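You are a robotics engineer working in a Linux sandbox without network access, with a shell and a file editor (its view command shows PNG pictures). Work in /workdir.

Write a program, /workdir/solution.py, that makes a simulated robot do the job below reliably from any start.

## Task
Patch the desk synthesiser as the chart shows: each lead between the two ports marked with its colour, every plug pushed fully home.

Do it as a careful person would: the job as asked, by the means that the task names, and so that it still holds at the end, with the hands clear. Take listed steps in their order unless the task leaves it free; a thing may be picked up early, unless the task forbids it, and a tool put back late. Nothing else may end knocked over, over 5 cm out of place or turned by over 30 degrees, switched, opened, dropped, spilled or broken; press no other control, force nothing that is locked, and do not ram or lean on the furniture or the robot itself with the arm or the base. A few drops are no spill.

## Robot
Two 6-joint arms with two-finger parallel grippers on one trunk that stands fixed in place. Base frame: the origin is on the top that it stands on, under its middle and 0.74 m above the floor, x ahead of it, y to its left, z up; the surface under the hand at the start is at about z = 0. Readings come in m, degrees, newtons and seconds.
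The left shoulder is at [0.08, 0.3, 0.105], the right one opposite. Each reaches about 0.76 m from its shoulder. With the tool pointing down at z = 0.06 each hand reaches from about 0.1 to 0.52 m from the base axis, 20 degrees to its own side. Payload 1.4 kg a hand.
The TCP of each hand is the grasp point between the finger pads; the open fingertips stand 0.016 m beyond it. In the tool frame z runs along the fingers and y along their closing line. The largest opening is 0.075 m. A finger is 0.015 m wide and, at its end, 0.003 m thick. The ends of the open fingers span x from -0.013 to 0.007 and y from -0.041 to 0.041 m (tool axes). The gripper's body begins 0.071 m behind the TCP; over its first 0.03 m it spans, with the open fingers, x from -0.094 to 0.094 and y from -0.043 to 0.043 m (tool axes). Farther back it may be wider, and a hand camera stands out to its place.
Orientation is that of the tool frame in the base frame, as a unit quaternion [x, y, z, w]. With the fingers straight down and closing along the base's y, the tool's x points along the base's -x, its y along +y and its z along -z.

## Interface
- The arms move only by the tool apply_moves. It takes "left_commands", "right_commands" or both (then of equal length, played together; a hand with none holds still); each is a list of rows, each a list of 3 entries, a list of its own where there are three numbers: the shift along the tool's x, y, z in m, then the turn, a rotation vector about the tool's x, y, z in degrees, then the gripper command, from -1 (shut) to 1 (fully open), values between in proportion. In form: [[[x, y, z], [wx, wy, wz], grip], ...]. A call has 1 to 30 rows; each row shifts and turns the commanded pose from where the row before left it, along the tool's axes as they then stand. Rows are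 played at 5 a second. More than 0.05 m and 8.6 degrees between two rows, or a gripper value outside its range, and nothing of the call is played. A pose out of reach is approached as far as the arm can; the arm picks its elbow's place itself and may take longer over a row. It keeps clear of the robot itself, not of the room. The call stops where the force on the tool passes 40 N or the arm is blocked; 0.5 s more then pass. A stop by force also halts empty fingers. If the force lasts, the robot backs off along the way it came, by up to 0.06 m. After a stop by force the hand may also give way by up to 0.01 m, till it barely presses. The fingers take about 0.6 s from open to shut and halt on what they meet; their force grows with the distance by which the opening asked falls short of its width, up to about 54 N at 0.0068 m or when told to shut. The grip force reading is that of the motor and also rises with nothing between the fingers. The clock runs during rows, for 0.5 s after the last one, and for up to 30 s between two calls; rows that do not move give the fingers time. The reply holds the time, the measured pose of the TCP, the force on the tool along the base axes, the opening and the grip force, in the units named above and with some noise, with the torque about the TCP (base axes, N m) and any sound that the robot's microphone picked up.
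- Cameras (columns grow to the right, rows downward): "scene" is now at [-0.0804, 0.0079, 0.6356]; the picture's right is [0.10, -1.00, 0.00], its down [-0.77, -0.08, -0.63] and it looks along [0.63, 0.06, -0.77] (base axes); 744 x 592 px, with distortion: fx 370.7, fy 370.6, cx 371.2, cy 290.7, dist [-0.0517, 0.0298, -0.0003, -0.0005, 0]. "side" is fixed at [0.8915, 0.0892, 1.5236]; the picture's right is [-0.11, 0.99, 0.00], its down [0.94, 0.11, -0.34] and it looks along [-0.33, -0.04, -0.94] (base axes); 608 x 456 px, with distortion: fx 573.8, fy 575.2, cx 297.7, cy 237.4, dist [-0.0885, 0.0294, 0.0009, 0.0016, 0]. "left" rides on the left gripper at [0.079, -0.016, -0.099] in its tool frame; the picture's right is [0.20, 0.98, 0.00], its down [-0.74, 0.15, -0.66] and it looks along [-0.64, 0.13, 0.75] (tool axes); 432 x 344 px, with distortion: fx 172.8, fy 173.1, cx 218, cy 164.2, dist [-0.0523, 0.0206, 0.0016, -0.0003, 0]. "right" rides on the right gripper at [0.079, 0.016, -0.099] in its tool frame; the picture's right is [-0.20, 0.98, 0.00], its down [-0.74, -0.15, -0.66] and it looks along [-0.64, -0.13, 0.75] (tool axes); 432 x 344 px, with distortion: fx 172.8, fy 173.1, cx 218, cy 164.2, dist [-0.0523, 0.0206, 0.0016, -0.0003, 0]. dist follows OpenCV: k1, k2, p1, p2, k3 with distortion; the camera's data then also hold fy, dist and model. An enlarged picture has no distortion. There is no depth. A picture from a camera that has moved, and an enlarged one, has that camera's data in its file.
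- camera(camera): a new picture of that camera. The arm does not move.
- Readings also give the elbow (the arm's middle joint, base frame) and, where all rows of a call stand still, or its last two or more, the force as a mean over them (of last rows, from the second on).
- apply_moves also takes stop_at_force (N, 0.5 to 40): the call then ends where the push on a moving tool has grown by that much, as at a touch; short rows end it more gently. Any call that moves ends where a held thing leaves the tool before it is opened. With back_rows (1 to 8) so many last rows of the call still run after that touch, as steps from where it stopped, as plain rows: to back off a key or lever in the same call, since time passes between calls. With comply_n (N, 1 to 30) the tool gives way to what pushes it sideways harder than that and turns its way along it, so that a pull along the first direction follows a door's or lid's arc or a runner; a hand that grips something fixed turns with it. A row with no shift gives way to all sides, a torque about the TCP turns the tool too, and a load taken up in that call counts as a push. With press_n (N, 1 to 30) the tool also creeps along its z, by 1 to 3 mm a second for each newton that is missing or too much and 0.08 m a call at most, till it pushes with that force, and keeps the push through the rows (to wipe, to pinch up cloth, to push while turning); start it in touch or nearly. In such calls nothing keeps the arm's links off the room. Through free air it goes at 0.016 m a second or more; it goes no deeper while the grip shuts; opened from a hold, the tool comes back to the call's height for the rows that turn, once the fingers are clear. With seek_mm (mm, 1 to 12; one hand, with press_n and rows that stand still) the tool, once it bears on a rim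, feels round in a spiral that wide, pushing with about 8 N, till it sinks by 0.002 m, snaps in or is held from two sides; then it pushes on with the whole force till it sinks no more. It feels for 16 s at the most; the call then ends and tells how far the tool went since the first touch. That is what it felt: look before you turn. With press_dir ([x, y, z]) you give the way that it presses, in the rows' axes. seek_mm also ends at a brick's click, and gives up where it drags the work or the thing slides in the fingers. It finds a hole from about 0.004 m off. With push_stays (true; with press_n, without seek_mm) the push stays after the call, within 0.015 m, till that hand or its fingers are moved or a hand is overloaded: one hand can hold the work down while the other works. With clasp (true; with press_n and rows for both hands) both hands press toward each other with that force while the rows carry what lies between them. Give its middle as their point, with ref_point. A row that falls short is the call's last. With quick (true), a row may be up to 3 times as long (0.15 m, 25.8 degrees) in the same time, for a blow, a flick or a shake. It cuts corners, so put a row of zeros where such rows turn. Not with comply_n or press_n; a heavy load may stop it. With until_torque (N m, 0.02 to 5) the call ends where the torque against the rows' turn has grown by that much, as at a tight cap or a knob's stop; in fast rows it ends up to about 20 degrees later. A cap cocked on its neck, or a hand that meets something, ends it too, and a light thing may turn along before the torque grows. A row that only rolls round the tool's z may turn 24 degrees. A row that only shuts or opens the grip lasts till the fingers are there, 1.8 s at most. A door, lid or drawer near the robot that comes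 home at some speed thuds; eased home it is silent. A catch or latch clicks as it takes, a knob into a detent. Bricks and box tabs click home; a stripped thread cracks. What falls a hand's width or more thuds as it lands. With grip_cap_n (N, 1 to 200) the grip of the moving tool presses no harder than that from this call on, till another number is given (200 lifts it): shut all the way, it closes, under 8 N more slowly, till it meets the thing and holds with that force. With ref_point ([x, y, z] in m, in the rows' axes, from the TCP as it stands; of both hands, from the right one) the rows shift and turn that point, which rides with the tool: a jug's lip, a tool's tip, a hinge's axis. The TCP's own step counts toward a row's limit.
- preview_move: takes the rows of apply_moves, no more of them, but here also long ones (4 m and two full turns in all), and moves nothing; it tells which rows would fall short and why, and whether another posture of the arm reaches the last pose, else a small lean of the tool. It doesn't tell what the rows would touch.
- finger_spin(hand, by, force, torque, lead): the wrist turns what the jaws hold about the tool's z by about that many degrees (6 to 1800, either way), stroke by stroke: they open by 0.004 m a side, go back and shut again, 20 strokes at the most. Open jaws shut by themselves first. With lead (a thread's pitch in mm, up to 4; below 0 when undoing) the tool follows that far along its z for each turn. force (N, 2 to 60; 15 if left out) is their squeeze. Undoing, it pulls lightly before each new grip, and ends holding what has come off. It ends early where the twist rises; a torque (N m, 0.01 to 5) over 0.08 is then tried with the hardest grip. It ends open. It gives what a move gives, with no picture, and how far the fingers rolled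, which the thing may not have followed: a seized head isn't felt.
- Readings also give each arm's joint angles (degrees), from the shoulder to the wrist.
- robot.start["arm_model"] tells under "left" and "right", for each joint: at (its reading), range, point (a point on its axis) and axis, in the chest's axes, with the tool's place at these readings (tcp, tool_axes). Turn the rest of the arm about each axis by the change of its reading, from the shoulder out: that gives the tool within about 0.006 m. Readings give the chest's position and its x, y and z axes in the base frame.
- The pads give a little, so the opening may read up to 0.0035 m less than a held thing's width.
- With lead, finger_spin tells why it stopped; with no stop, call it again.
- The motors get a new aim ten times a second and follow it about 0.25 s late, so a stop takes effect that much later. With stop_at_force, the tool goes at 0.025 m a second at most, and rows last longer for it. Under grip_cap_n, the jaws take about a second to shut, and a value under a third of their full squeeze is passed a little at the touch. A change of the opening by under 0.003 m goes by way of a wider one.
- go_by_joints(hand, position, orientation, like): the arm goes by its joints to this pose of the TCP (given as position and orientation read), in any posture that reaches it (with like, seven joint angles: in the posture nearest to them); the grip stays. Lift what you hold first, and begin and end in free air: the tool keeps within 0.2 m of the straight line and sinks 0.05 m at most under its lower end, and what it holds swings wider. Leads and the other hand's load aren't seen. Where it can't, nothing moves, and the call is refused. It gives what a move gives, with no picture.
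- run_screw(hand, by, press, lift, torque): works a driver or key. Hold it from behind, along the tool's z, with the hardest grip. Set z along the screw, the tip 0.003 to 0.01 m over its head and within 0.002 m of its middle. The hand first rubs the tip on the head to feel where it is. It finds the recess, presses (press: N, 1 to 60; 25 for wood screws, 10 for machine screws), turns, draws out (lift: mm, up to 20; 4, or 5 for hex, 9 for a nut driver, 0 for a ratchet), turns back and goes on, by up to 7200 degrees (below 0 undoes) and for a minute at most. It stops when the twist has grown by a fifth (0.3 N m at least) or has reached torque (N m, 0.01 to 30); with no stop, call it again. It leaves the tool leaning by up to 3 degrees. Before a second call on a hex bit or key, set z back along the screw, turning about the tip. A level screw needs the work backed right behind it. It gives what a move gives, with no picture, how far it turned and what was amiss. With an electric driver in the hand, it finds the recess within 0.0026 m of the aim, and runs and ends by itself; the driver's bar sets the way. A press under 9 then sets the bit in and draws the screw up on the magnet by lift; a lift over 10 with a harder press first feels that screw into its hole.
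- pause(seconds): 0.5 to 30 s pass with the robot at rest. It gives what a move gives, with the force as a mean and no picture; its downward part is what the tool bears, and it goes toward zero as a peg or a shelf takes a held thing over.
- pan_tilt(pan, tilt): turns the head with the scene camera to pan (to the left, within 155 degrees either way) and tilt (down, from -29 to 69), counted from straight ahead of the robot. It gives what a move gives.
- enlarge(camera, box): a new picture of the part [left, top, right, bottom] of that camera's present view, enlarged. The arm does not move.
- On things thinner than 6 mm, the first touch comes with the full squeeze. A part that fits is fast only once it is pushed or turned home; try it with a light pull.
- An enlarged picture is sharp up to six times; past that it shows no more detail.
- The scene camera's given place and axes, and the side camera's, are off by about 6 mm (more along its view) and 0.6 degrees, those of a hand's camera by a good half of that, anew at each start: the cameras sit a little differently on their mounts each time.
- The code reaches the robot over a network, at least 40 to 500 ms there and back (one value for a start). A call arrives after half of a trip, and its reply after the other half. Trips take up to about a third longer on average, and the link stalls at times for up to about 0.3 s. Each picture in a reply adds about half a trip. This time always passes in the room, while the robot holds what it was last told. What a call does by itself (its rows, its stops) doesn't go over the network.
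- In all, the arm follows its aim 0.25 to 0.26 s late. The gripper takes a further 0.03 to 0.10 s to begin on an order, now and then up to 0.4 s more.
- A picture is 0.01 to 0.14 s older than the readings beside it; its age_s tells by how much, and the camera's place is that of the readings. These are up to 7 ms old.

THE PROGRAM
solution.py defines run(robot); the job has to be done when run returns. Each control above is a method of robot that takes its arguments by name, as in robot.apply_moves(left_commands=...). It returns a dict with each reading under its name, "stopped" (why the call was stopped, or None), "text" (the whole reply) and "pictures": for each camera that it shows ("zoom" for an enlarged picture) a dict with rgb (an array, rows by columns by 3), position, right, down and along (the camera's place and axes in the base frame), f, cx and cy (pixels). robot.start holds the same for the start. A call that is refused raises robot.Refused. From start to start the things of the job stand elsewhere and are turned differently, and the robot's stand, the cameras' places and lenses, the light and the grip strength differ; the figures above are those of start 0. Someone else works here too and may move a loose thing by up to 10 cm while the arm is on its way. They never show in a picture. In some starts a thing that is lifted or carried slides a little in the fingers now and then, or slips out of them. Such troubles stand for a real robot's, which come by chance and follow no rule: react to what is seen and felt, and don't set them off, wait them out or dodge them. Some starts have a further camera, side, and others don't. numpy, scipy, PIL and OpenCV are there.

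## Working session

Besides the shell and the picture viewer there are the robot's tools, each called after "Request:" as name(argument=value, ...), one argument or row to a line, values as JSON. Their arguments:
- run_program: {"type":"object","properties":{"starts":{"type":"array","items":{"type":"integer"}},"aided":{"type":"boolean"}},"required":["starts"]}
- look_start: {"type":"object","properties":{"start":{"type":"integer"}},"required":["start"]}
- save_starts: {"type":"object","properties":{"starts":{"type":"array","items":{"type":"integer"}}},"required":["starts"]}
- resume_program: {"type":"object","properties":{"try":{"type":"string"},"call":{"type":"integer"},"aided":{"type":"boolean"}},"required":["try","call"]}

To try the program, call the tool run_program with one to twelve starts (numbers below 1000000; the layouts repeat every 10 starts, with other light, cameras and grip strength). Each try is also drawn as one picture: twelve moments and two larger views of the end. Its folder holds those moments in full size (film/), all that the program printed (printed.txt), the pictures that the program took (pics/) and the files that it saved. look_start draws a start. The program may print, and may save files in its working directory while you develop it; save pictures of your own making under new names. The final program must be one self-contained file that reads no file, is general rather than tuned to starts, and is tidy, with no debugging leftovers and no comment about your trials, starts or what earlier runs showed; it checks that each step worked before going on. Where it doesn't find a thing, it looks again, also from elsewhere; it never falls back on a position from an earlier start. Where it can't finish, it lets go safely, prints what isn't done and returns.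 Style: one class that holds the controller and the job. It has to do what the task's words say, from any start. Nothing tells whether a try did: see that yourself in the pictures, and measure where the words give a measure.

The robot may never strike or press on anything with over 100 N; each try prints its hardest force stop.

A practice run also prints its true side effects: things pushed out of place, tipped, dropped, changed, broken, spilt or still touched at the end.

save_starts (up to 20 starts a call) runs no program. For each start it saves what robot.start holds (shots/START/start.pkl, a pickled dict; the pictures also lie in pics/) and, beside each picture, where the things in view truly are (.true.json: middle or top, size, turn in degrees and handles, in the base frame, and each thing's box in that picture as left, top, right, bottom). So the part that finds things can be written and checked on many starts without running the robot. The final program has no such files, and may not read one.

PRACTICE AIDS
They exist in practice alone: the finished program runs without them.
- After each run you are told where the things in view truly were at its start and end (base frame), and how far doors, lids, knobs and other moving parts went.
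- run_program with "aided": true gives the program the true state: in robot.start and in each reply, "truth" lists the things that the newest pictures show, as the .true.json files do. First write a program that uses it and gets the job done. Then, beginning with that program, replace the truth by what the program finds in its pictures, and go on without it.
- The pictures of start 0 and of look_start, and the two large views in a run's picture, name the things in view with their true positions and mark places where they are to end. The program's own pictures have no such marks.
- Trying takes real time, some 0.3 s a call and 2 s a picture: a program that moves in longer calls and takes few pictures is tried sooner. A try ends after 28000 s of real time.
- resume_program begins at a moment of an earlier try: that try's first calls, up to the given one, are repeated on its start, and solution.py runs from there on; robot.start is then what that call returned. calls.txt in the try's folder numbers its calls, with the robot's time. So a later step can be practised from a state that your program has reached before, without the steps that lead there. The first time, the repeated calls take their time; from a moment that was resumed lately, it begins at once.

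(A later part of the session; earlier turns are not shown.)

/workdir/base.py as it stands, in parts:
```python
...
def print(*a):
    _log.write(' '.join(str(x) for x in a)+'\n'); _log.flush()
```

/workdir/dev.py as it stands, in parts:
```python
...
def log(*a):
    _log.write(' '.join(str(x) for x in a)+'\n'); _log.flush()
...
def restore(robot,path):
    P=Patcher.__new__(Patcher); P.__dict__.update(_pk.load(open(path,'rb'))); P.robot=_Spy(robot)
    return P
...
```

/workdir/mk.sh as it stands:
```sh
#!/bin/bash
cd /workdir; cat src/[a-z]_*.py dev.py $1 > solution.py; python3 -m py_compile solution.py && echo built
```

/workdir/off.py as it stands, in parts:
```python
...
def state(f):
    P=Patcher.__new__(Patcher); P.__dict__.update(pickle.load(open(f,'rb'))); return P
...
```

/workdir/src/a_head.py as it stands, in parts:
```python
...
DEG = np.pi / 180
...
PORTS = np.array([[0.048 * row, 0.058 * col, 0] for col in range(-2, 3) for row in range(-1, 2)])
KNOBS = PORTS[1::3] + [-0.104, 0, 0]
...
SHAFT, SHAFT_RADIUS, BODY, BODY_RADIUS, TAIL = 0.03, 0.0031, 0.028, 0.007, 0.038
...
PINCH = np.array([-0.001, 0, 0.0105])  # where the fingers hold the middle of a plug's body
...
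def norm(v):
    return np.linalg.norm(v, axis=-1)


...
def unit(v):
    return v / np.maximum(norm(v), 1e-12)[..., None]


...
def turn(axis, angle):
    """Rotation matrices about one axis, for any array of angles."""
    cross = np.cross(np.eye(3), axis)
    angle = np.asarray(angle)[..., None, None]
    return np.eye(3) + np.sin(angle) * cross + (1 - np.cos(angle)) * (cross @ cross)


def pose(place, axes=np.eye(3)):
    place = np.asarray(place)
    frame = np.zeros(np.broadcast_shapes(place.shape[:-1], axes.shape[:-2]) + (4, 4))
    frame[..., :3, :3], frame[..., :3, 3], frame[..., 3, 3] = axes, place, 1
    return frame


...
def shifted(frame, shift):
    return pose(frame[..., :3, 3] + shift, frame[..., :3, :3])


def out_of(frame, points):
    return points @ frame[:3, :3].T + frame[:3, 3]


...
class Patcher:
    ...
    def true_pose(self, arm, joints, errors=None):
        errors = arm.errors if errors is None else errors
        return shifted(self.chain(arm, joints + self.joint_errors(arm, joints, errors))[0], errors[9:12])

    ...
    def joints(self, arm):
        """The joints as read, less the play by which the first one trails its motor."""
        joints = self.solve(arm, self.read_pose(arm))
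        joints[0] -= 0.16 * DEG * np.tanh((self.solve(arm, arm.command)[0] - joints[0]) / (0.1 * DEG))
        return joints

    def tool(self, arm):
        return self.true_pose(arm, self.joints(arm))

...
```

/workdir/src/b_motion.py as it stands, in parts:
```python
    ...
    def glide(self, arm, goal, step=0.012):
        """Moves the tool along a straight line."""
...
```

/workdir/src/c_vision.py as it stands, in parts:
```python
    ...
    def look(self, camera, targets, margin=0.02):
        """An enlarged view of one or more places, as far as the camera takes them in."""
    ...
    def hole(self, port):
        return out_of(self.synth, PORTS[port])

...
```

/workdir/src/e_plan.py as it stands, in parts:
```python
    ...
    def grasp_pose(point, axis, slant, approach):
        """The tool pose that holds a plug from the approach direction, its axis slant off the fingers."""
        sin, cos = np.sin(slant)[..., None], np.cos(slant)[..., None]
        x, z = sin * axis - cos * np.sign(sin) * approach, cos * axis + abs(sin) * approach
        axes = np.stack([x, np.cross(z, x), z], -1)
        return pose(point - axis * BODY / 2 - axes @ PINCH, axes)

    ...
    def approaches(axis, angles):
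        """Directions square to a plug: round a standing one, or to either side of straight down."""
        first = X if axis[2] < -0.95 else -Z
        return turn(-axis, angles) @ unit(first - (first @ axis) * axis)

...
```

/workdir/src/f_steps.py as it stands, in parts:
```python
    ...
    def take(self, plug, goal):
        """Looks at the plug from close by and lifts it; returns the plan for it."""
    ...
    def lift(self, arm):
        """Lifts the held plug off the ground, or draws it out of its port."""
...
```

View /workdir/start0/pics/000_scene.png

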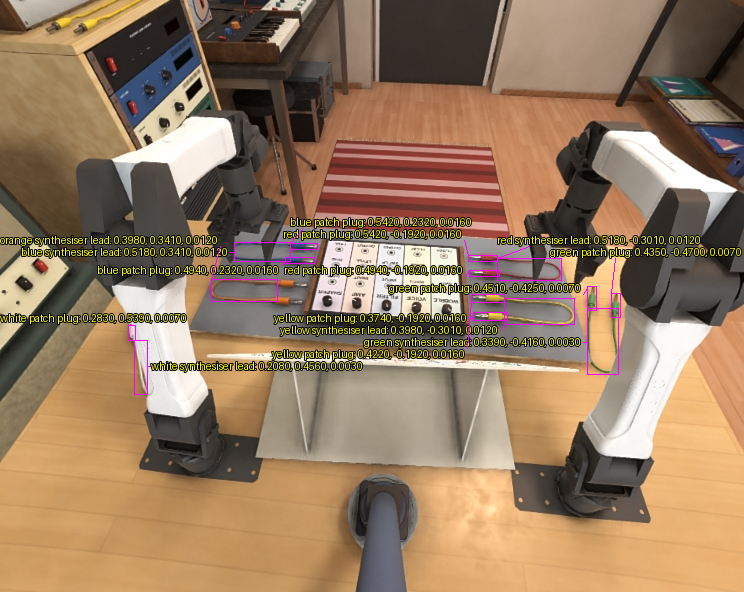

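View /workdir/start0/pics/000_side.png

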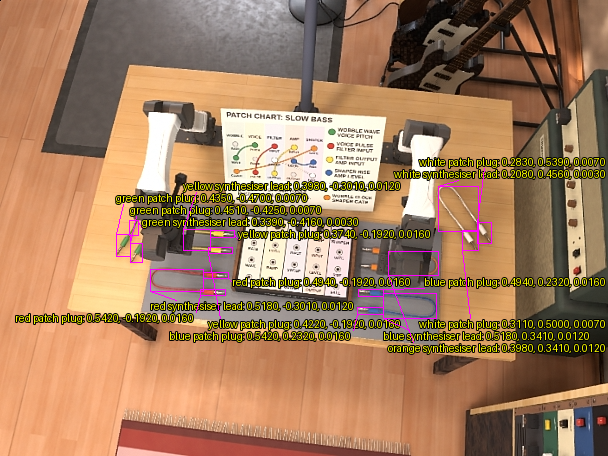

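```bash
cd /workdir && cat runs/020_start3/log.txt | cut -c1-220 | tail -22; cat pv.py film.py; python3 pv.py 020_start3 4 480x380 all 5 6 7 8 9 10 11 12 13 14 15 16
```

```text
    plan red@[ 0.4986 -0.1908  0.016 ] ax [-0.01  1.    0.  ] port None goal 5 -> right 2 slant 53 angle 4 cost 7.0  
      refit [2, 3] c [ 0.4987 -0.1948  0.016 ] ax [-0.01  1.   -0.  ] tilt 90 dr [-0.2 -0.  -1.5] sc 0.74 0.61 [([0.494, -0.192, 0.016], 90)]
    plan red@[ 0.4987 -0.1908  0.016 ] ax [-0.01  1.   -0.  ] port None goal 5 -> right 2 slant 53 angle 4 cost 7.0  
        steer 5 [ -1.5  -1.2 -13.3] moved [ -1.2   0.1 -14.5] lag [-0.5  0.5  0.7 -0.4  0.7  0. ] F [1.4, 0.7, 0.9]
        steer 6 [-0.3 -1.3 -5.8] moved [ 0.1 -1.5 -3. ] lag [-0.4  0.5  1.1 -1.1  0.2 -0.2] F [-1.0, 0.2, 2.5]
        steer 7 [-0.4  0.2 -2.8] moved [-0.1 -0.5 -0.1] lag [-0.1  0.7  1.1 -1.3 -0.6 -0.4] F [-0.7, 0.6, 4.3]
        steer 8 [-0.3  0.7 -2.7] moved [ 0.3 -1.4 -0.3] lag [ 0.4  0.8  1.  -1.3 -1.4 -0.6] F [2.2, -0.3, 5.3]
      fingers 9 (0,) 0.0128 51.8
      fit [11] c [ 0.4949 -0.1953  0.0572] ax [-0.    1.    0.01] tilt 90 dr [ 0.3 -0.   0. ] sc 0.75 0.70 [([0.491, -0.192, 0.058], 90)]
      held [-1.8  0.8 11.6] slant 52.4 skew -0.5  q [-6. 40. 64. 79. 38. 83.]
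[-6. 42. 61. 77. 42. 67.] [([0.494, -0.189, 0.065], 91), ([0.545, -0.192, 0.016], 90)]
[-6. 44. 59. 75. 46. 52.] [([0.497, -0.19, 0.067], 88), ([0.544, -0.185, 0.016], 90)]
[-6. 44. 58. 73. 47. 41.] [([0.501, -0.192, 0.069], 83), ([0.544, -0.182, 0.016], 90)]
[-4. 42. 57. 71. 47. 31.] [([0.504, -0.187, 0.069], 76), ([0.545, -0.179, 0.016], 90)]
[-2. 40. 57. 68. 46. 22.] [([0.506, -0.178, 0.079], 67), ([0.544, -0.173, 0.017], 82)]
[ 0. 37. 57. 65. 45. 11.] [([0.512, -0.167, 0.092], 55), ([0.543, -0.164, 0.017], 82)]
[ 3. 34. 57. 63. 44. -3.] [([0.518, -0.153, 0.102], 40), ([0.543, -0.154, 0.017], 82)]
[  6.  33.  57.  61.  44. -19.] [([0.526, -0.139, 0.108], 25), ([0.539, -0.141, 0.016], 82)]
[  8.  32.  56.  61.  45. -34.] [([0.531, -0.127, 0.113], 13), ([0.541, -0.137, 0.016], 82)]
[ 10.  33.  54.  64.  46. -47.] [([0.531, -0.114, 0.122], 4), ([0.541, -0.131, 0.017], 81)]
[ 11.  33.  53.  69.  48. -56.] [([0.519, -0.106, 0.127], 0), ([0.54, -0.129, 0.016], 82)]
[ 12.  34.  51.  76.  49. -63.] [([0.502, -0.103, 0.127], 1), ([0.54, -0.129, 0.016], 82)]
"""pv.py run cols size kind idx... : montage of the program's zoom pictures; kind mid = wide middle scene views"""
import sys,glob,json,tools
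run,cols,size,kind=sys.argv[1:5]
fs=[(f[:-5]+'.png',json.load(open(f))) for f in sorted(glob.glob(f'runs/{run}/pics/*zoom.json'),key=lambda f:int(f.split('/')[-1].split('_')[0]))]
if kind=='mid': fs=[f for f,j in fs if j['position'][0]<0 and j['f']<1300 and abs(j['cx']-372)<150]
elif kind=='hand': fs=[f for f,j in fs if j['position'][0]>0]
else: fs=[f for f,j in fs]
print(len(fs),[f.split('/')[-1][:4] for f in fs] if len(fs)<40 else '')
if sys.argv[5:]: fs=[fs[int(i)] for i in sys.argv[5:]]
tools.mont(fs,'tmp/o.png',int(cols),tuple(map(int,size.split('x'))))
import cv2,glob,tools,sys
fs=sorted(glob.glob(f'/workdir/runs/{sys.argv[1]}/film/*.png'))
ims=[]
for f in fs:
    i=cv2.imread(f)[50:260,130:520].copy(); cv2.putText(i,f.split('/')[-1],(3,14),0,.5,(0,255,255)); ims.append(i)
tools.mont(ims,'tmp/o.png',4)
16 ['096_', '098_', '099_', '108_', '110_', '113_', '115_', '117_', '119_', '121_', '123_', '125_', '128_', '130_', '132_', '134_']Traceback (most recent call last):
  File "/workdir/pv.py", line 9, in <module>
    if sys.argv[5:]: fs=[fs[int(i)] for i in sys.argv[5:]]
                         ~~^^^^^^^^
IndexError: list index out of range
```

View /workdir/tmp/o.png

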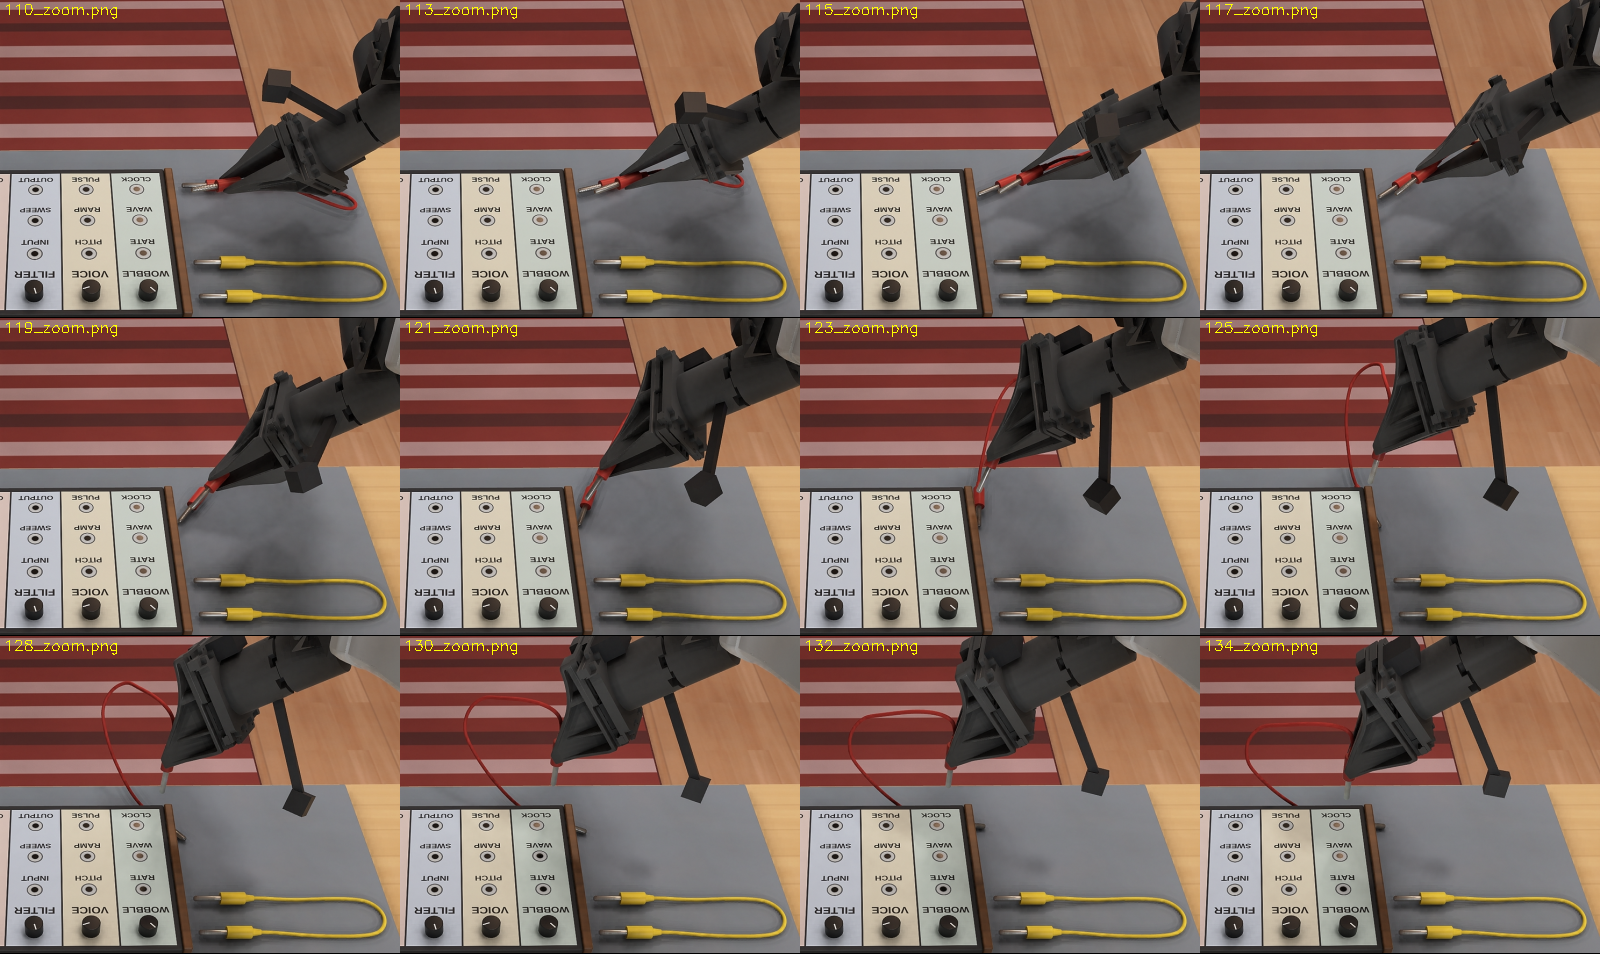

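```bash
cd /workdir && which gcc g++ cc clang; python3 -c "import mujoco" ; python3 -c "import numba"; cat > x7.py <<'E'
def run(robot):
  try:
    P=restore(robot,'/workdir/runs/018_start3/state_19.pkl'); P.overview=[]
    for p in P.plugs:
        if p.colour=='white': p.point=None
    plug=max([p for p in P.plugs if p.colour=='red'],key=lambda p:-p.point[0])
    plan=P.take(plug,5); arm=plan.arm; P.lift(arm)
    def shot(tag,at=[0.5,-0.22,0.15]):
        P.look('scene',np.array(at),0.2); log(tag,P.reading['time'],(P.joints(arm)/DEG).round(),[(x['centre'],x.get('tilt'),x.get('turn')) for x in P.robot.truth if x['name']=='red patch plug'])
    shot('start'); log([x for x in P.robot.truth if 'red' in x['name']])
    T=P.tool(arm)
    for dz in (0.06,0.12,0.17,0.22,0.27):
        G=shifted(T,[-0.1*dz,-0.1*dz,dz]); G[:3,:3]=turn(Y,-dz*2.5)@G[:3,:3]
        P.glide(arm,G); shot(dz)
    for i in range(4): shot('wait')
    P.glide(arm,shifted(G,0.1*Y),0.03)
    for i in range(6): shot('swing')
  except Exception: log(_tb.format_exc())
E
./mk.sh x7.py
```

```text
builtwhich: no gcc in (/usr/local/sbin:/usr/local/bin:/usr/sbin:/usr/bin:/sbin:/bin)
which: no g++ in (/usr/local/sbin:/usr/local/bin:/usr/sbin:/usr/bin:/sbin:/bin)
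which: no cc in (/usr/local/sbin:/usr/local/bin:/usr/sbin:/usr/bin:/sbin:/bin)
which: no clang in (/usr/local/sbin:/usr/local/bin:/usr/sbin:/usr/bin:/sbin:/bin)
Traceback (most recent call last):
  File "<string>", line 1, in <module>
    import numba
ModuleNotFoundError: No module named 'numba'
```

Request:
resume_program(
  try="016_start3",
  call=74,
  aided=true,
)

```text
start 3: the program ran to its end; ended at 207 s after 33 calls; force stops 0; side effects: dm lead red a is still touched; picture: runs/021_start3/film.png
truly, at the start (base frame, m): green synthesiser lead middle [0.221, -0.539, 0.003]; green patch plug middle [0.299, -0.46, 0.007], turned 100.0 degrees; green patch plug middle [0.325, -0.5, 0.007], turned -32.0 degrees; red synthesiser lead middle [0.518, -0.301, 0.012]; red patch plug middle [0.494, -0.192, 0.016], turned 155.0 degrees; red patch plug middle [0.542, -0.192, 0.016], turned 25.0 degrees; yellow synthesiser lead middle [0.398, -0.301, 0.012]; yellow patch plug middle [0.374, -0.192, 0.016], turned 148.0 degrees; yellow patch plug middle [0.422, -0.192, 0.016], turned 32.0 degrees; blue synthesiser lead middle [0.518, 0.341, 0.012]; blue patch plug middle [0.542, 0.232, 0.016], turned -24.0 degrees; blue patch plug middle [0.494, 0.232, 0.016], turned -149.0 degrees; white synthesiser lead middle [0.095, 0.46, 0.003]; white patch plug middle [0.194, 0.514, 0.007], turned 82.0 degrees; white patch plug middle [0.207, 0.467, 0.007], turned -50.0 degrees; orange synthesiser lead middle [0.398, 0.341, 0.012]
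truly, at the end (base frame, m): green synthesiser lead middle [0.221, -0.539, 0.003]; green patch plug middle [0.299, -0.46, 0.007], turned 100.0 degrees; green patch plug middle [0.325, -0.5, 0.007], turned -32.0 degrees; red synthesiser lead middle [0.452, -0.217, 0.208]; red patch plug middle [0.471, -0.123, 0.327], turned 0.0 degrees; red patch plug middle [0.495, -0.252, 0.04], turned 107.0 degrees; yellow synthesiser lead middle [0.398, -0.301, 0.012]; yellow patch plug middle [0.374, -0.192, 0.016], turned 146.0 degrees; yellow patch plug middle [0.422, -0.192, 0.016], turned 29.0 degrees; blue synthesiser lead middle [0.518, 0.341, 0.012]; blue patch plug middle [0.542, 0.232, 0.016], turned -24.0 degrees; blue patch plug middle [0.494, 0.232, 0.016], turned -148.0 degrees; white synthesiser lead middle [0.095, 0.46, 0.003]; white patch plug middle [0.194, 0.514, 0.007], turned 82.0 degrees; white patch plug middle [0.207, 0.467, 0.007], turned -50.0 degrees; orange synthesiser lead middle [0.398, 0.341, 0.012]
```

```bash
cd /workdir && python3 -c "import mujoco; print(mujoco.__version__)"; tail -18 runs/021_start3/log.txt | cut -c1-420;  python3 pv.py 021_start3 4 400x318 all 3 4 5 6 7 8 13 18
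```

```text
3.10.0
      held [-2.1  0.8 11.3] slant 54.6 skew 0.3  q [-6. 40. 64. 79. 38. 83.]
start 191.2 [-6. 40. 64. 79. 38. 83.] [([0.492, -0.192, 0.06], 91, None), ([0.544, -0.192, 0.016], 90, None)]
[{'name': 'red synthesiser lead', 'centre': [0.515, -0.3, 0.026], 'corners': [[0.495, -0.357, 0.023], [0.528, -0.36, 0.012], [0.544, -0.224, 0.016], [0.492, -0.224, 0.059]], 'top_z': 0.059}, {'name': 'red patch plug', 'centre': [0.492, -0.192, 0.06], 'size': [0.014, 0.014, 0.068], 'yaw': 173.0, 'tilt': 91, 'foot_top_z': [0.052, 0.068]}, {'name': 'red patch plug', 'centre': [0.544, -0.192, 0.016], 'size': [0.014, 0.01
0.06 193.7 [-7. 32. 65. 79. 38. 82.] [([0.489, -0.199, 0.113], 90, None), ([0.547, -0.192, 0.016], 90, None)]
0.12 195.9 [-8. 24. 65. 80. 39. 80.] [([0.483, -0.205, 0.171], 90, None), ([0.549, -0.191, 0.017], 82, None)]
0.17 197.9 [-9. 19. 62. 82. 40. 80.] [([0.479, -0.21, 0.221], 90, None), ([0.549, -0.192, 0.017], 82, None)]
0.22 199.9 [-10.  16.  56.  83.  42.  79.] [([0.475, -0.214, 0.275], 90, None), ([0.497, -0.284, 0.029], 56, None)]
0.27 202.1 [-11.  15.  49.  86.  44.  78.] [([0.472, -0.22, 0.325], 90, None), ([0.501, -0.275, 0.038], 34, None)]
wait 202.1 [-11.  15.  49.  86.  44.  78.] [([0.472, -0.22, 0.325], 90, None), ([0.501, -0.275, 0.038], 34, None)]
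wait 202.1 [-11.  15.  49.  86.  44.  78.] [([0.472, -0.22, 0.325], 90, None), ([0.501, -0.275, 0.038], 34, None)]
wait 202.1 [-11.  15.  49.  86.  44.  78.] [([0.472, -0.22, 0.325], 90, None), ([0.501, -0.275, 0.038], 34, None)]
wait 202.1 [-11.  15.  49.  86.  44.  78.] [([0.472, -0.22, 0.325], 90, None), ([0.501, -0.275, 0.038], 34, None)]
swing 205.2 [ 4.  9. 57. 72. 34. 95.] [([0.471, -0.123, 0.327], 90, None), ([0.495, -0.252, 0.041], 23, None)]
swing 205.2 [ 4.  9. 57. 72. 34. 95.] [([0.471, -0.123, 0.327], 90, None), ([0.495, -0.252, 0.041], 23, None)]
swing 205.2 [ 4.  9. 57. 72. 34. 95.] [([0.471, -0.123, 0.327], 90, None), ([0.494, -0.251, 0.04], 25, None)]
swing 205.2 [ 4.  9. 57. 72. 34. 95.] [([0.471, -0.123, 0.327], 90, None), ([0.495, -0.252, 0.041], 23, None)]
swing 205.2 [ 4.  9. 57. 72. 34. 95.] [([0.471, -0.123, 0.327], 90, None), ([0.495, -0.252, 0.04], 24, None)]
swing 205.2 [ 4.  9. 57. 72. 34. 95.] [([0.471, -0.123, 0.327], 90, None), ([0.495, -0.252, 0.04], 24, None)]
20 ['096_', '098_', '099_', '108_', '109_', '111_', '114_', '116_', '118_', '120_', '121_', '122_', '123_', '124_', '127_', '128_', '129_', '130_', '131_', '132_']
```

View /workdir/tmp/o.png

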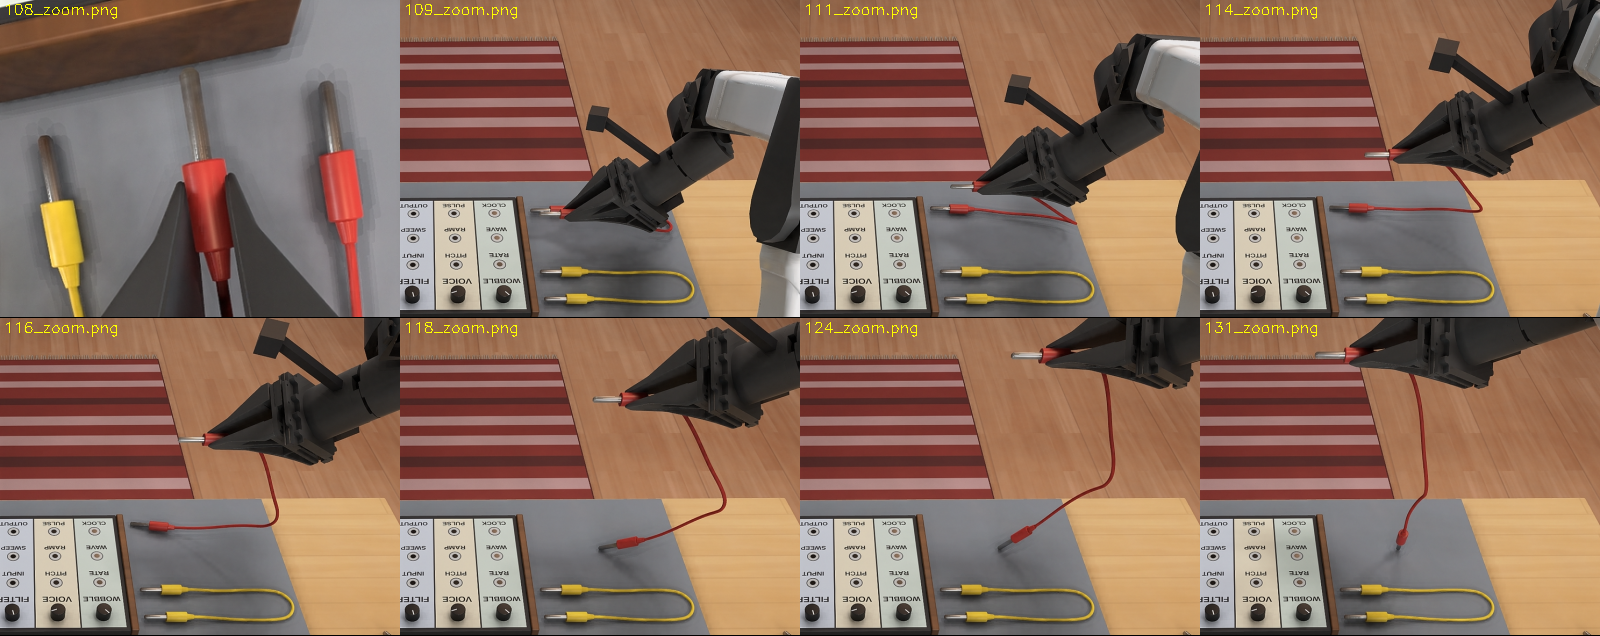

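```bash
cd /workdir && cat > cab.py <<'E'
"""my own rough model of a lead, fitted to what the practice runs measured"""
from off import *
import mujoco
def quat(R): q=Rotation.from_matrix(R).as_quat(); return np.r_[q[3],q[:3]]
def S(v): return ' '.join('%.6g'%x for x in np.ravel(v))
def ushape(n,w=0.048,L=0.32):
    leg=(L-np.pi*w/2)/2; out=[]
    for s in np.linspace(0,L,n+1):
        if s<leg: out.append([-s,0,0])
        elif s<L-leg: a=(s-leg)/(w/2); out.append([-leg-w/2*np.sin(a),w/2-w/2*np.cos(a),0])
        else: out.append([-(L-s),w,0])
    return np.array(out)-[TAIL,0,0]
def lead_xml(name,p,ax,side,par):
    """plug a at shoulder p, axis ax (level); plug b lies to its left (side=1) or right"""
    n=par['n']; pts=ushape(n)*[1,side,1]; R=np.stack([ax,np.cross(Z,ax),Z],1); k=par['EI']/(0.32/n)
    def plug(o): return (f'<geom type="cylinder" fromto="{S(o)} {S(o-BODY*X)}" size="0.007" mass="{par["m"]*(1-par["sh"])}"/>'
        f'<geom type="capsule" fromto="{S(o)} {S(o+0.027*X)}" size="0.0031" mass="{par["m"]*par["sh"]}" name="{name}shaft{int(o.any())}"/>')
    s=f'<body name="{name}0" pos="{S(p)}" quat="{S(quat(R))}"><freejoint/>{plug(np.zeros(3))}'
    prev=np.zeros(3)
    def joint(d):
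        d=unit(d)
        if par['tw']==1: return f'<joint type="ball" stiffness="{k}" damping="{k*par["tau"]}" armature="1e-6"/>'
        return ''.join(f'<joint type="hinge" axis="{S(a)}" stiffness="{k*f}" damping="{k*f*par["tau"]}" armature="1e-6"/>' for a,f in ((Z,1),(np.cross(Z,d),1),(d,par['tw'])))
    for i in range(n):
        s+=f'<body name="{name}s{i}" pos="{S(pts[i]-prev)}">{joint(pts[i+1]-pts[i])}<geom type="capsule" fromto="0 0 0 {S(pts[i+1]-pts[i])}" size="0.0025" mass="{par["mc"]/n}"/>'
        prev=pts[i]
    s+=f'<body name="{name}e" pos="{S(pts[n]-prev)}">{joint(X)}{plug(TAIL*X)}<body name="{name}1" pos="{TAIL} 0 0"/></body>'+'</body>'*(n+1)
    return s
PAR=dict(n=20,EI=2e-4,m=0.015,mc=0.008,sh=0.4,mu=0.6,tau=0.05,tw=1)
class World:
    def __init__(s,P,leads,par=PAR,hands=True):
        s.P=P; s.par=par; s.names=list(leads)
        sy=P.synth; q=S(quat(sy[:3,:3]))
        x=f'<mujoco><option timestep="0.002" integrator="implicitfast" cone="elliptic" impratio="5"/><default><geom friction="{par["mu"]} 0.005 0.0001" solref="0.006 1"/></default><worldbody>'
        x+=f'<body pos="{S(sy[:3,3])}" quat="{q}"><geom type="box" pos="-0.25 0 -0.075" size="0.415 0.62 0.02"/><geom type="box" pos="-0.008 0 -0.056" size="0.172 0.405 0.01"/>'
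        x+='<geom name="panel" type="box" pos="-0.024 0 -0.023" size="0.104 0.15 0.023" contype="2" conaffinity="2"/>'
        x+=''.join(f'<geom type="box" pos="-0.024 {y} -0.021" size="0.108 0.006 0.025"/>' for y in (-.156,.156))
        x+=''.join(f'<geom type="cylinder" pos="{S(k+.008*Z)}" size="0.01 0.008"/>' for k in KNOBS)+'</body>'
        x+=f'<geom type="box" pos="{S(out_of(P.chart,np.array([-.152,0,-.01])))}" quat="{S(quat(P.chart[:3,:3]))}" size="0.152 0.21 0.01"/>'
        for h,arm in P.arms.items():
            x+=f'<body name="{h}" mocap="true" pos="0 {arm.side} 1">'
            if hands:
                x+=f'<geom type="sphere" pos="0.085 {-.017*arm.side} -0.106" size="0.015"/><geom type="capsule" fromto="-0.02 0 -0.108 0.085 {-.017*arm.side} -0.106" size="0.005"/>'
                x+='<geom type="capsule" fromto="-0.044 0 -0.11 -0.044 0 -0.18" size="0.03"/><geom type="box" pos="-0.044 0 -0.08" size="0.046 0.042 0.012"/>'
                for y in (-1,1):
                    x+=f'<geom type="capsule" fromto="0.002 {y*.0135} -0.012 0 {y*.017} -0.065" size="0.005"/><geom type="capsule" fromto="-0.02 {y*.0135} -0.008 -0.08 {y*.017} -0.06" size="0.005"/>'
            x+='</body>'
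        for name,(p,ax,side) in leads.items():
            x+=lead_xml(name,np.array(p,float),np.array(ax,float),side,par).replace('<geom ','<geom contype="3" conaffinity="3" ')
            x+=''.join(f'<body name="m{name}{e}" mocap="true"/>' for e in (0,1))
        x+='</worldbody><equality>'+''.join(f'<weld name="w{n}{e}" body1="m{n}{e}" body2="{n}{e}" relpose="0 0 0 1 0 0 0" active="false" solref="0.005 1" solimp="0.99 0.999 0.001" torquescale="0.1"/>' for n in leads for e in (0,1))+'</equality></mujoco>'
        s.m=mujoco.MjModel.from_xml_string(x); s.d=mujoco.MjData(s.m); s.wait(0.3); s.held={}; s.tools={}
    def wait(s,t): mujoco.mj_step(s.m,s.d,max(1,int(t/0.002)))
    def frame(s,n): b=s.d.body(n); return pose(b.xpos.copy(),b.xmat.reshape(3,3).copy())
    def mocap(s,n,T): i=s.m.body(n).mocapid[0]; s.d.mocap_pos[i]=T[:3,3]; s.d.mocap_quat[i]=quat(T[:3,:3])
    def fix(s,n,on=True):
        s.mocap('m'+n,s.frame(n)); s.d.eq_active[s.m.equality('w'+n).id]=on
        g=s.m.geom(n[:-1]+'shaft'+n[-1]); g.contype[:]=g.conaffinity[:]=1 if on else 3
    def grab(s,h,T,n): s.fix(n); s.held[h]=(n,np.linalg.inv(T)@s.frame(n)); s.place(h,T)
    def place(s,h,T):
        s.tools[h]=T; s.mocap(h,T)
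        if h in s.held: s.mocap('m'+s.held[h][0],T@s.held[h][1])
    def move(s,h,G,t=None):
        T=s.tools[h]; rv=Rotation.from_matrix(T[:3,:3].T@G[:3,:3]).as_rotvec()
        if t is None: t=max(norm((G-T)[:3,3])/0.1,norm(rv)/0.5,0.05)
        k=max(int(t/0.01),1); u=np.linspace(0,1,k+1)[1:,None]
        for F in pose(T[:3,3]+u*(G-T)[:3,3],T[:3,:3]@Rotation.from_rotvec(u*rv).as_matrix()): s.place(h,F); s.wait(0.01)
    def line(s,n): return np.array([s.d.body(f'{n}s{i}').xpos for i in range(s.par['n'])]+[s.d.body(n+'e').xpos])
    def truth(s,n): F=s.frame(n); return F[:3,3]-0.004*F[:3,0],np.degrees(np.arccos(-F[2,0])),np.degrees(np.arctan2(F[1,0],F[0,0]))
    def draw(s,k=700,label='',yr=(0.5,-0.5)):
        col=dict(r=(0,0,230),y=(0,200,220),b=(230,60,0),o=(0,130,255),g=(0,170,0),w=(255,255,255))
        W=int((yr[0]-yr[1])*k); H1=int(0.42*k); H2=int(0.26*k); im=np.full((H1+H2,W,3),150,'u1')
        for pr in (lambda p:((yr[0]-p[1])*k,(0.68-p[0])*k),lambda p:((yr[0]-p[1])*k,H1+H2-4-p[2]*k)):
            def ln(a,b,c,w): cv2.line(im,tuple((np.array(pr(a))*16).astype(int)),tuple((np.array(pr(b))*16).astype(int)),c,max(1,int(w*k)),16,4)
            c=out_of(s.P.synth,np.array([[x,y,z] for z in (0,-.046) for x,y in ((-.128,-.16),(-.128,.16),(.08,.16),(.08,-.16),(-.128,-.16))]))
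            for a,b in zip(c,c[1:]): ln(a,b,(40,40,40),0)
            for p in out_of(s.P.synth,PORTS): ln(p,p,(0,0,0),.006)
            for h,T in s.tools.items():
                q=out_of(T,np.array([[0,0,.016],[0,0,-.07],[-.09,0,-.07],[-.01,0,.012],[-.044,0,-.07],[-.044,0,-.166],[-.044,0,-.108],[.085,0,-.106]]))
                for i in (0,1,2,4,6): ln(q[i],q[i+1],(70,70,70),.003)
            for n in s.names:
                L=s.line(n)
                for a,b in zip(L,L[1:]): ln(a,b,col[n[0]],.004)
                for e in '01':
                    F=s.frame(n+e); ln(F[:3,3],out_of(F,SHAFT*X),(220,220,200),.005); ln(out_of(F,-.005*X),out_of(F,-.024*X),col[n[0]],.013)
        cv2.putText(im,label,(2,14),0,.45,(0,0,0)); return im
def sheet(ims,cols):
    ims=[cv2.copyMakeBorder(i,0,2,0,2,0) for i in ims]; ims+=[ims[0]*0]*(-len(ims)%cols)
    cv2.imwrite('tmp/o.png',np.vstack([np.hstack(ims[i:i+cols]) for i in range(0,len(ims),cols)]))
E
cat > c1.py <<'E'
from cab import *
import re,sys
P=state('runs/018_start3/state_19.pkl'); arm=P.arms['right']
P.synth=pose([0.452,0.02,0.055])
def data(run):
    out=[]
    for l in open(f'runs/{run}/log.txt'):
        m=re.search(r'\[([-\d\. ]+)\] (\[\(\[.*)',l)
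        if m and not l.startswith(' '):
            t=eval(m[2]); row=(np.array(m[1].split(),float)*DEG,np.array(t[0][0]),np.array(t[1][0]),t[1][1])
            if not out or (row[0]!=out[-1][0]).any(): out.append(row)
    return out
D=[data('020_start3'),data('021_start3')]
def sim(par,show=False):
    err=[];ims=[]
    for rows in D:
        W=World(P,{'r':([0.494,-0.188,0.016],Y,-1)},par)
        T=P.true_pose(arm,np.array([-6,40,64,79,38,83])*DEG); T=shifted(T,[0.494,-0.202,0.016]-out_of(T,PINCH))
        W.grab('right',T,'r0'); c=out_of(W.held['right'][1],-0.004*X)
        for q,h,m,t in rows:
            T=P.true_pose(arm,q); T=shifted(T,h-out_of(T,c)); W.move('right',T); W.wait(0.6)
            p,tl,yw=W.truth('r1'); err.append(norm(p-m)+abs(tl-t)*0.0003)
            if show: print(m,t,p,round(tl),round(yw)); ims.append(W.draw(600,yr=(0.1,-0.42)))
    if show: sheet(ims[1::2],5)
    return np.array(err)
if __name__=='__main__':
    for EI in (0.5e-4,1e-4,2e-4,4e-4):
      for mu in (0.4,0.8):
        t=time.time(); e=sim(dict(PAR,EI=EI,mu=mu)); print(EI,mu,round(e.mean()*1000,1),(e*1000).round().astype(int),round(time.time()-t))
E
python3 c1.py
```

```text
5e-05 0.4 37.6 [  2   7  10  13  21  28  34  43  45  51  52  52   2   3   4   5 117 114 111] 5
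5e-05 0.8 40.6 [  2   7  10  13  21  30  39  52  53  59  65  64   2   2   4   6 118 114 111] 4
0.0001 0.4 36.1 [  2   7  10  13  19  26  31  42  44  51  52  52   1   2   4   2 116 111 102] 3
0.0001 0.8 37.2 [  2   7  10  13  20  28  34  44  47  53  55  55   1   2   4   2 116 111 102] 4
0.0002 0.4 28.4 [  2   7   9  11  18  22  25  28  23  29  30  29   1   1   2   1 113  99  90] 3
0.0002 0.8 29.4 [  2   7  10  12  19  23  30  32  22  24  26  26   1   1   2   1 113 110 100] 2
0.0004 0.4 17.5 [  1   5   8   9   5  10  17  21  21  21  22  22   1   2   3  10 104  27  25] 2
0.0004 0.8 21.9 [  2   7  10  13  14  19  24  24  21  17  19  19   1   2   3  10 111  54  48] 3
```

```bash
cd /workdir && cat > c2.py <<'E'
from c1 import *
from multiprocessing import Pool
def f(x):
    par=dict(PAR,EI=np.exp(x[0]),mu=np.exp(x[1]),mc=np.exp(x[2]),sh=float(np.clip(x[3],.05,.8)),tw=np.exp(x[4]))
    return sim(par).mean()*1000,par
rng=np.random.default_rng(0); mean=np.array([np.log(5e-4),np.log(.5),np.log(.006),.3,0]); sd=np.array([.5,.5,.8,.2,.4])
with Pool(2) as pool:
  for it in range(5):
    xs=mean+sd*rng.normal(size=(36,5)); r=pool.map(f,xs); o=np.argsort([a for a,_ in r])[:8]
    mean=xs[o].mean(0); sd=0.3*sd+0.8*xs[o].std(0)
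    for i in o[:3]: print(it,round(r[i][0],1),{k:float('%.3g'%v) for k,v in r[i][1].items()})
sim(r[o[0]][1],True)
E
OMP_NUM_THREADS=1 python3 c2.py
```

```text
0 11.9 {'n': 20.0, 'EI': 0.00034, 'm': 0.015, 'mc': 0.00738, 'sh': 0.186, 'mu': 0.245, 'tau': 0.05, 'tw': 0.662}
0 15.3 {'n': 20.0, 'EI': 0.000463, 'm': 0.015, 'mc': 0.0137, 'sh': 0.05, 'mu': 0.239, 'tau': 0.05, 'tw': 0.908}
0 16.0 {'n': 20.0, 'EI': 0.000532, 'm': 0.015, 'mc': 0.01, 'sh': 0.321, 'mu': 0.468, 'tau': 0.05, 'tw': 0.807}
1 11.6 {'n': 20.0, 'EI': 0.000262, 'm': 0.015, 'mc': 0.00557, 'sh': 0.05, 'mu': 0.182, 'tau': 0.05, 'tw': 0.582}
1 13.3 {'n': 20.0, 'EI': 0.000496, 'm': 0.015, 'mc': 0.0082, 'sh': 0.115, 'mu': 0.365, 'tau': 0.05, 'tw': 0.265}
1 15.6 {'n': 20.0, 'EI': 0.000384, 'm': 0.015, 'mc': 0.0127, 'sh': 0.176, 'mu': 0.262, 'tau': 0.05, 'tw': 0.793}
2 11.3 {'n': 20.0, 'EI': 0.000293, 'm': 0.015, 'mc': 0.00661, 'sh': 0.144, 'mu': 0.172, 'tau': 0.05, 'tw': 0.533}
2 12.0 {'n': 20.0, 'EI': 0.000363, 'm': 0.015, 'mc': 0.00948, 'sh': 0.351, 'mu': 0.196, 'tau': 0.05, 'tw': 0.493}
2 12.4 {'n': 20.0, 'EI': 0.000439, 'm': 0.015, 'mc': 0.0128, 'sh': 0.274, 'mu': 0.301, 'tau': 0.05, 'tw': 0.559}
3 12.1 {'n': 20.0, 'EI': 0.000382, 'm': 0.015, 'mc': 0.00865, 'sh': 0.05, 'mu': 0.233, 'tau': 0.05, 'tw': 0.61}
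3 12.3 {'n': 20.0, 'EI': 0.000317, 'm': 0.015, 'mc': 0.00745, 'sh': 0.0622, 'mu': 0.255, 'tau': 0.05, 'tw': 0.524}
3 12.4 {'n': 20.0, 'EI': 0.000331, 'm': 0.015, 'mc': 0.00724, 'sh': 0.05, 'mu': 0.286, 'tau': 0.05, 'tw': 0.888}
4 11.3 {'n': 20.0, 'EI': 0.000327, 'm': 0.015, 'mc': 0.0083, 'sh': 0.314, 'mu': 0.198, 'tau': 0.05, 'tw': 0.417}
4 12.4 {'n': 20.0, 'EI': 0.000367, 'm': 0.015, 'mc': 0.00901, 'sh': 0.0588, 'mu': 0.231, 'tau': 0.05, 'tw': 0.625}
4 12.4 {'n': 20.0, 'EI': 0.000309, 'm': 0.015, 'mc': 0.0079, 'sh': 0.133, 'mu': 0.232, 'tau': 0.05, 'tw': 0.505}
[ 0.545 -0.192  0.016] 90 [ 0.5437 -0.1899  0.016 ] 90 94
[ 0.544 -0.185  0.016] 90 [ 0.5441 -0.1795  0.016 ] 90 107
[ 0.544 -0.182  0.016] 90 [ 0.5439 -0.1743  0.016 ] 90 115
[ 0.545 -0.179  0.016] 90 [ 0.5433 -0.1706  0.016 ] 90 125
[ 0.544 -0.173  0.017] 82 [ 0.543  -0.1673  0.016 ] 89 134
[ 0.543 -0.164  0.017] 82 [ 0.5413 -0.1628  0.0165] 82 145
[ 0.543 -0.154  0.017] 82 [ 0.5393 -0.1551  0.0165] 82 161
[ 0.539 -0.141  0.016] 82 [ 0.5407 -0.1462  0.0171] 81 178
[ 0.541 -0.137  0.016] 82 [ 0.5424 -0.1435  0.0216] 72 -165
[ 0.541 -0.131  0.017] 81 [ 0.5438 -0.1305  0.024 ] 67 -107
[ 0.54  -0.129  0.016] 82 [ 0.5412 -0.1242  0.0242] 67 -84
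[ 0.54  -0.129  0.016] 82 [ 0.5413 -0.1242  0.0242] 67 -84
[ 0.544 -0.192  0.016] 90 [ 0.5429 -0.1918  0.016 ] 90 89
[ 0.547 -0.192  0.016] 90 [ 0.547 -0.191  0.016] 90 74
[ 0.549 -0.191  0.017] 82 [ 0.5473 -0.19    0.0165] 82 71
[ 0.549 -0.192  0.017] 82 [ 0.5451 -0.1888  0.0176] 80 66
[ 0.497 -0.284  0.029] 56 [ 0.5338 -0.2093  0.0284] 58 67
[ 0.501 -0.275  0.038] 34 [ 0.5054 -0.2635  0.0395] 28 69
[ 0.495 -0.252  0.041] 23 [ 0.5021 -0.2456  0.0419] 16 -19
```

View /workdir/tmp/o.png

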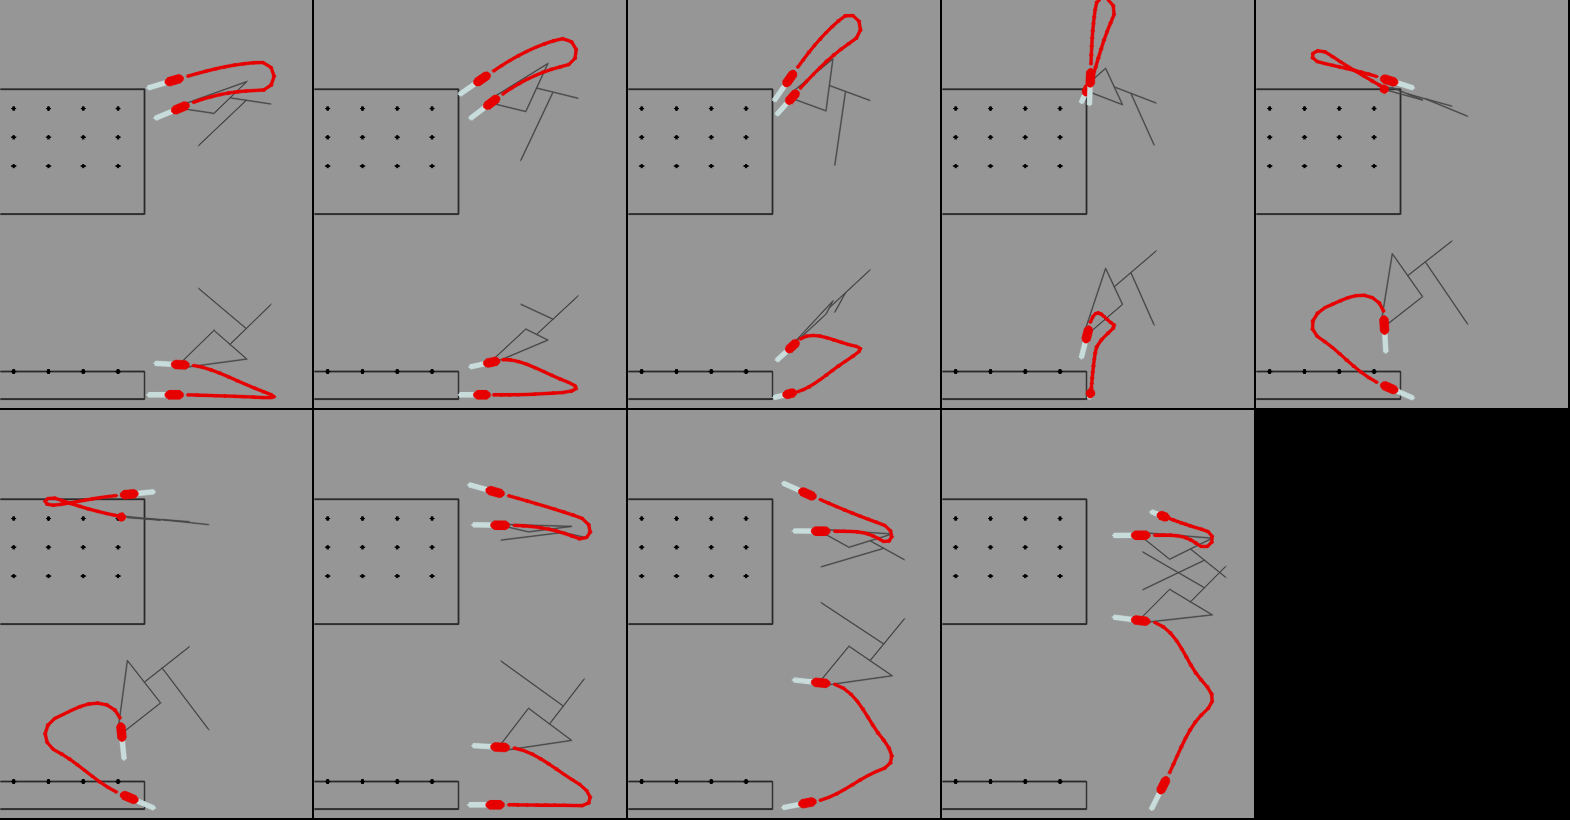

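```bash
cd /workdir && sed -i "s/^PAR=.*/PAR=dict(n=20,EI=2.7e-4,m=0.015,mc=0.006,sh=0.12,mu=0.2,tau=0.05,tw=0.55)/" cab.py && cat > c3.py <<'E'
from cab import *
P=state('runs/018_start3/state_19.pkl'); arm=P.arms['right']
P.synth=pose([0.452,0.02,0.055])
for a in P.arms.values(): a.errors[:]=0
LE={'r':([0.494,-0.188,0.016],Y,-1),'y':([0.374,-0.188,0.016],Y,-1),'b':([0.494,0.228,0.016],-Y,1),'o':([0.374,0.228,0.016],-Y,1)}
def up(p,head,sl): return P.grasp_pose(np.array(p),-Z,np.array(sl*DEG),turn(Z,head*DEG)@X)
def pick(W,h,n,sl):
    F=W.frame(n); T=P.grasp_pose(F[:3,3],F[:3,0],np.array(sl*DEG),P.approaches(F[:3,0],0.)); W.grab(h,T,n); W.move(h,shifted(T,.05*Z)); return T
if __name__=='__main__':
  ims=[]
  for n,port in (('r0',2),('r1',2),('y0',0),('y1',0),('r0',5),('r1',5),('y0',4),('y1',4),('r0',0),('r1',0),('y0',8),('y1',8)):
    W=World(P,{n[0]:LE[n[0]]}); pick(W,'right',n,53)
    W.move('right',up(P.hole(port)+.06*Z,-90,53)); W.move('right',up(P.hole(port),-90,53)); W.held={}; W.wait(1)
    W.move('right',shifted(W.tools['right'],.2*Z+.1*Y)); W.wait(3)
    ims.append(W.draw(600,n+' %d'%port,yr=(0.2,-0.42)))
  sheet(ims,4)
E
python3 c3.py
```

```text
(no output)
```

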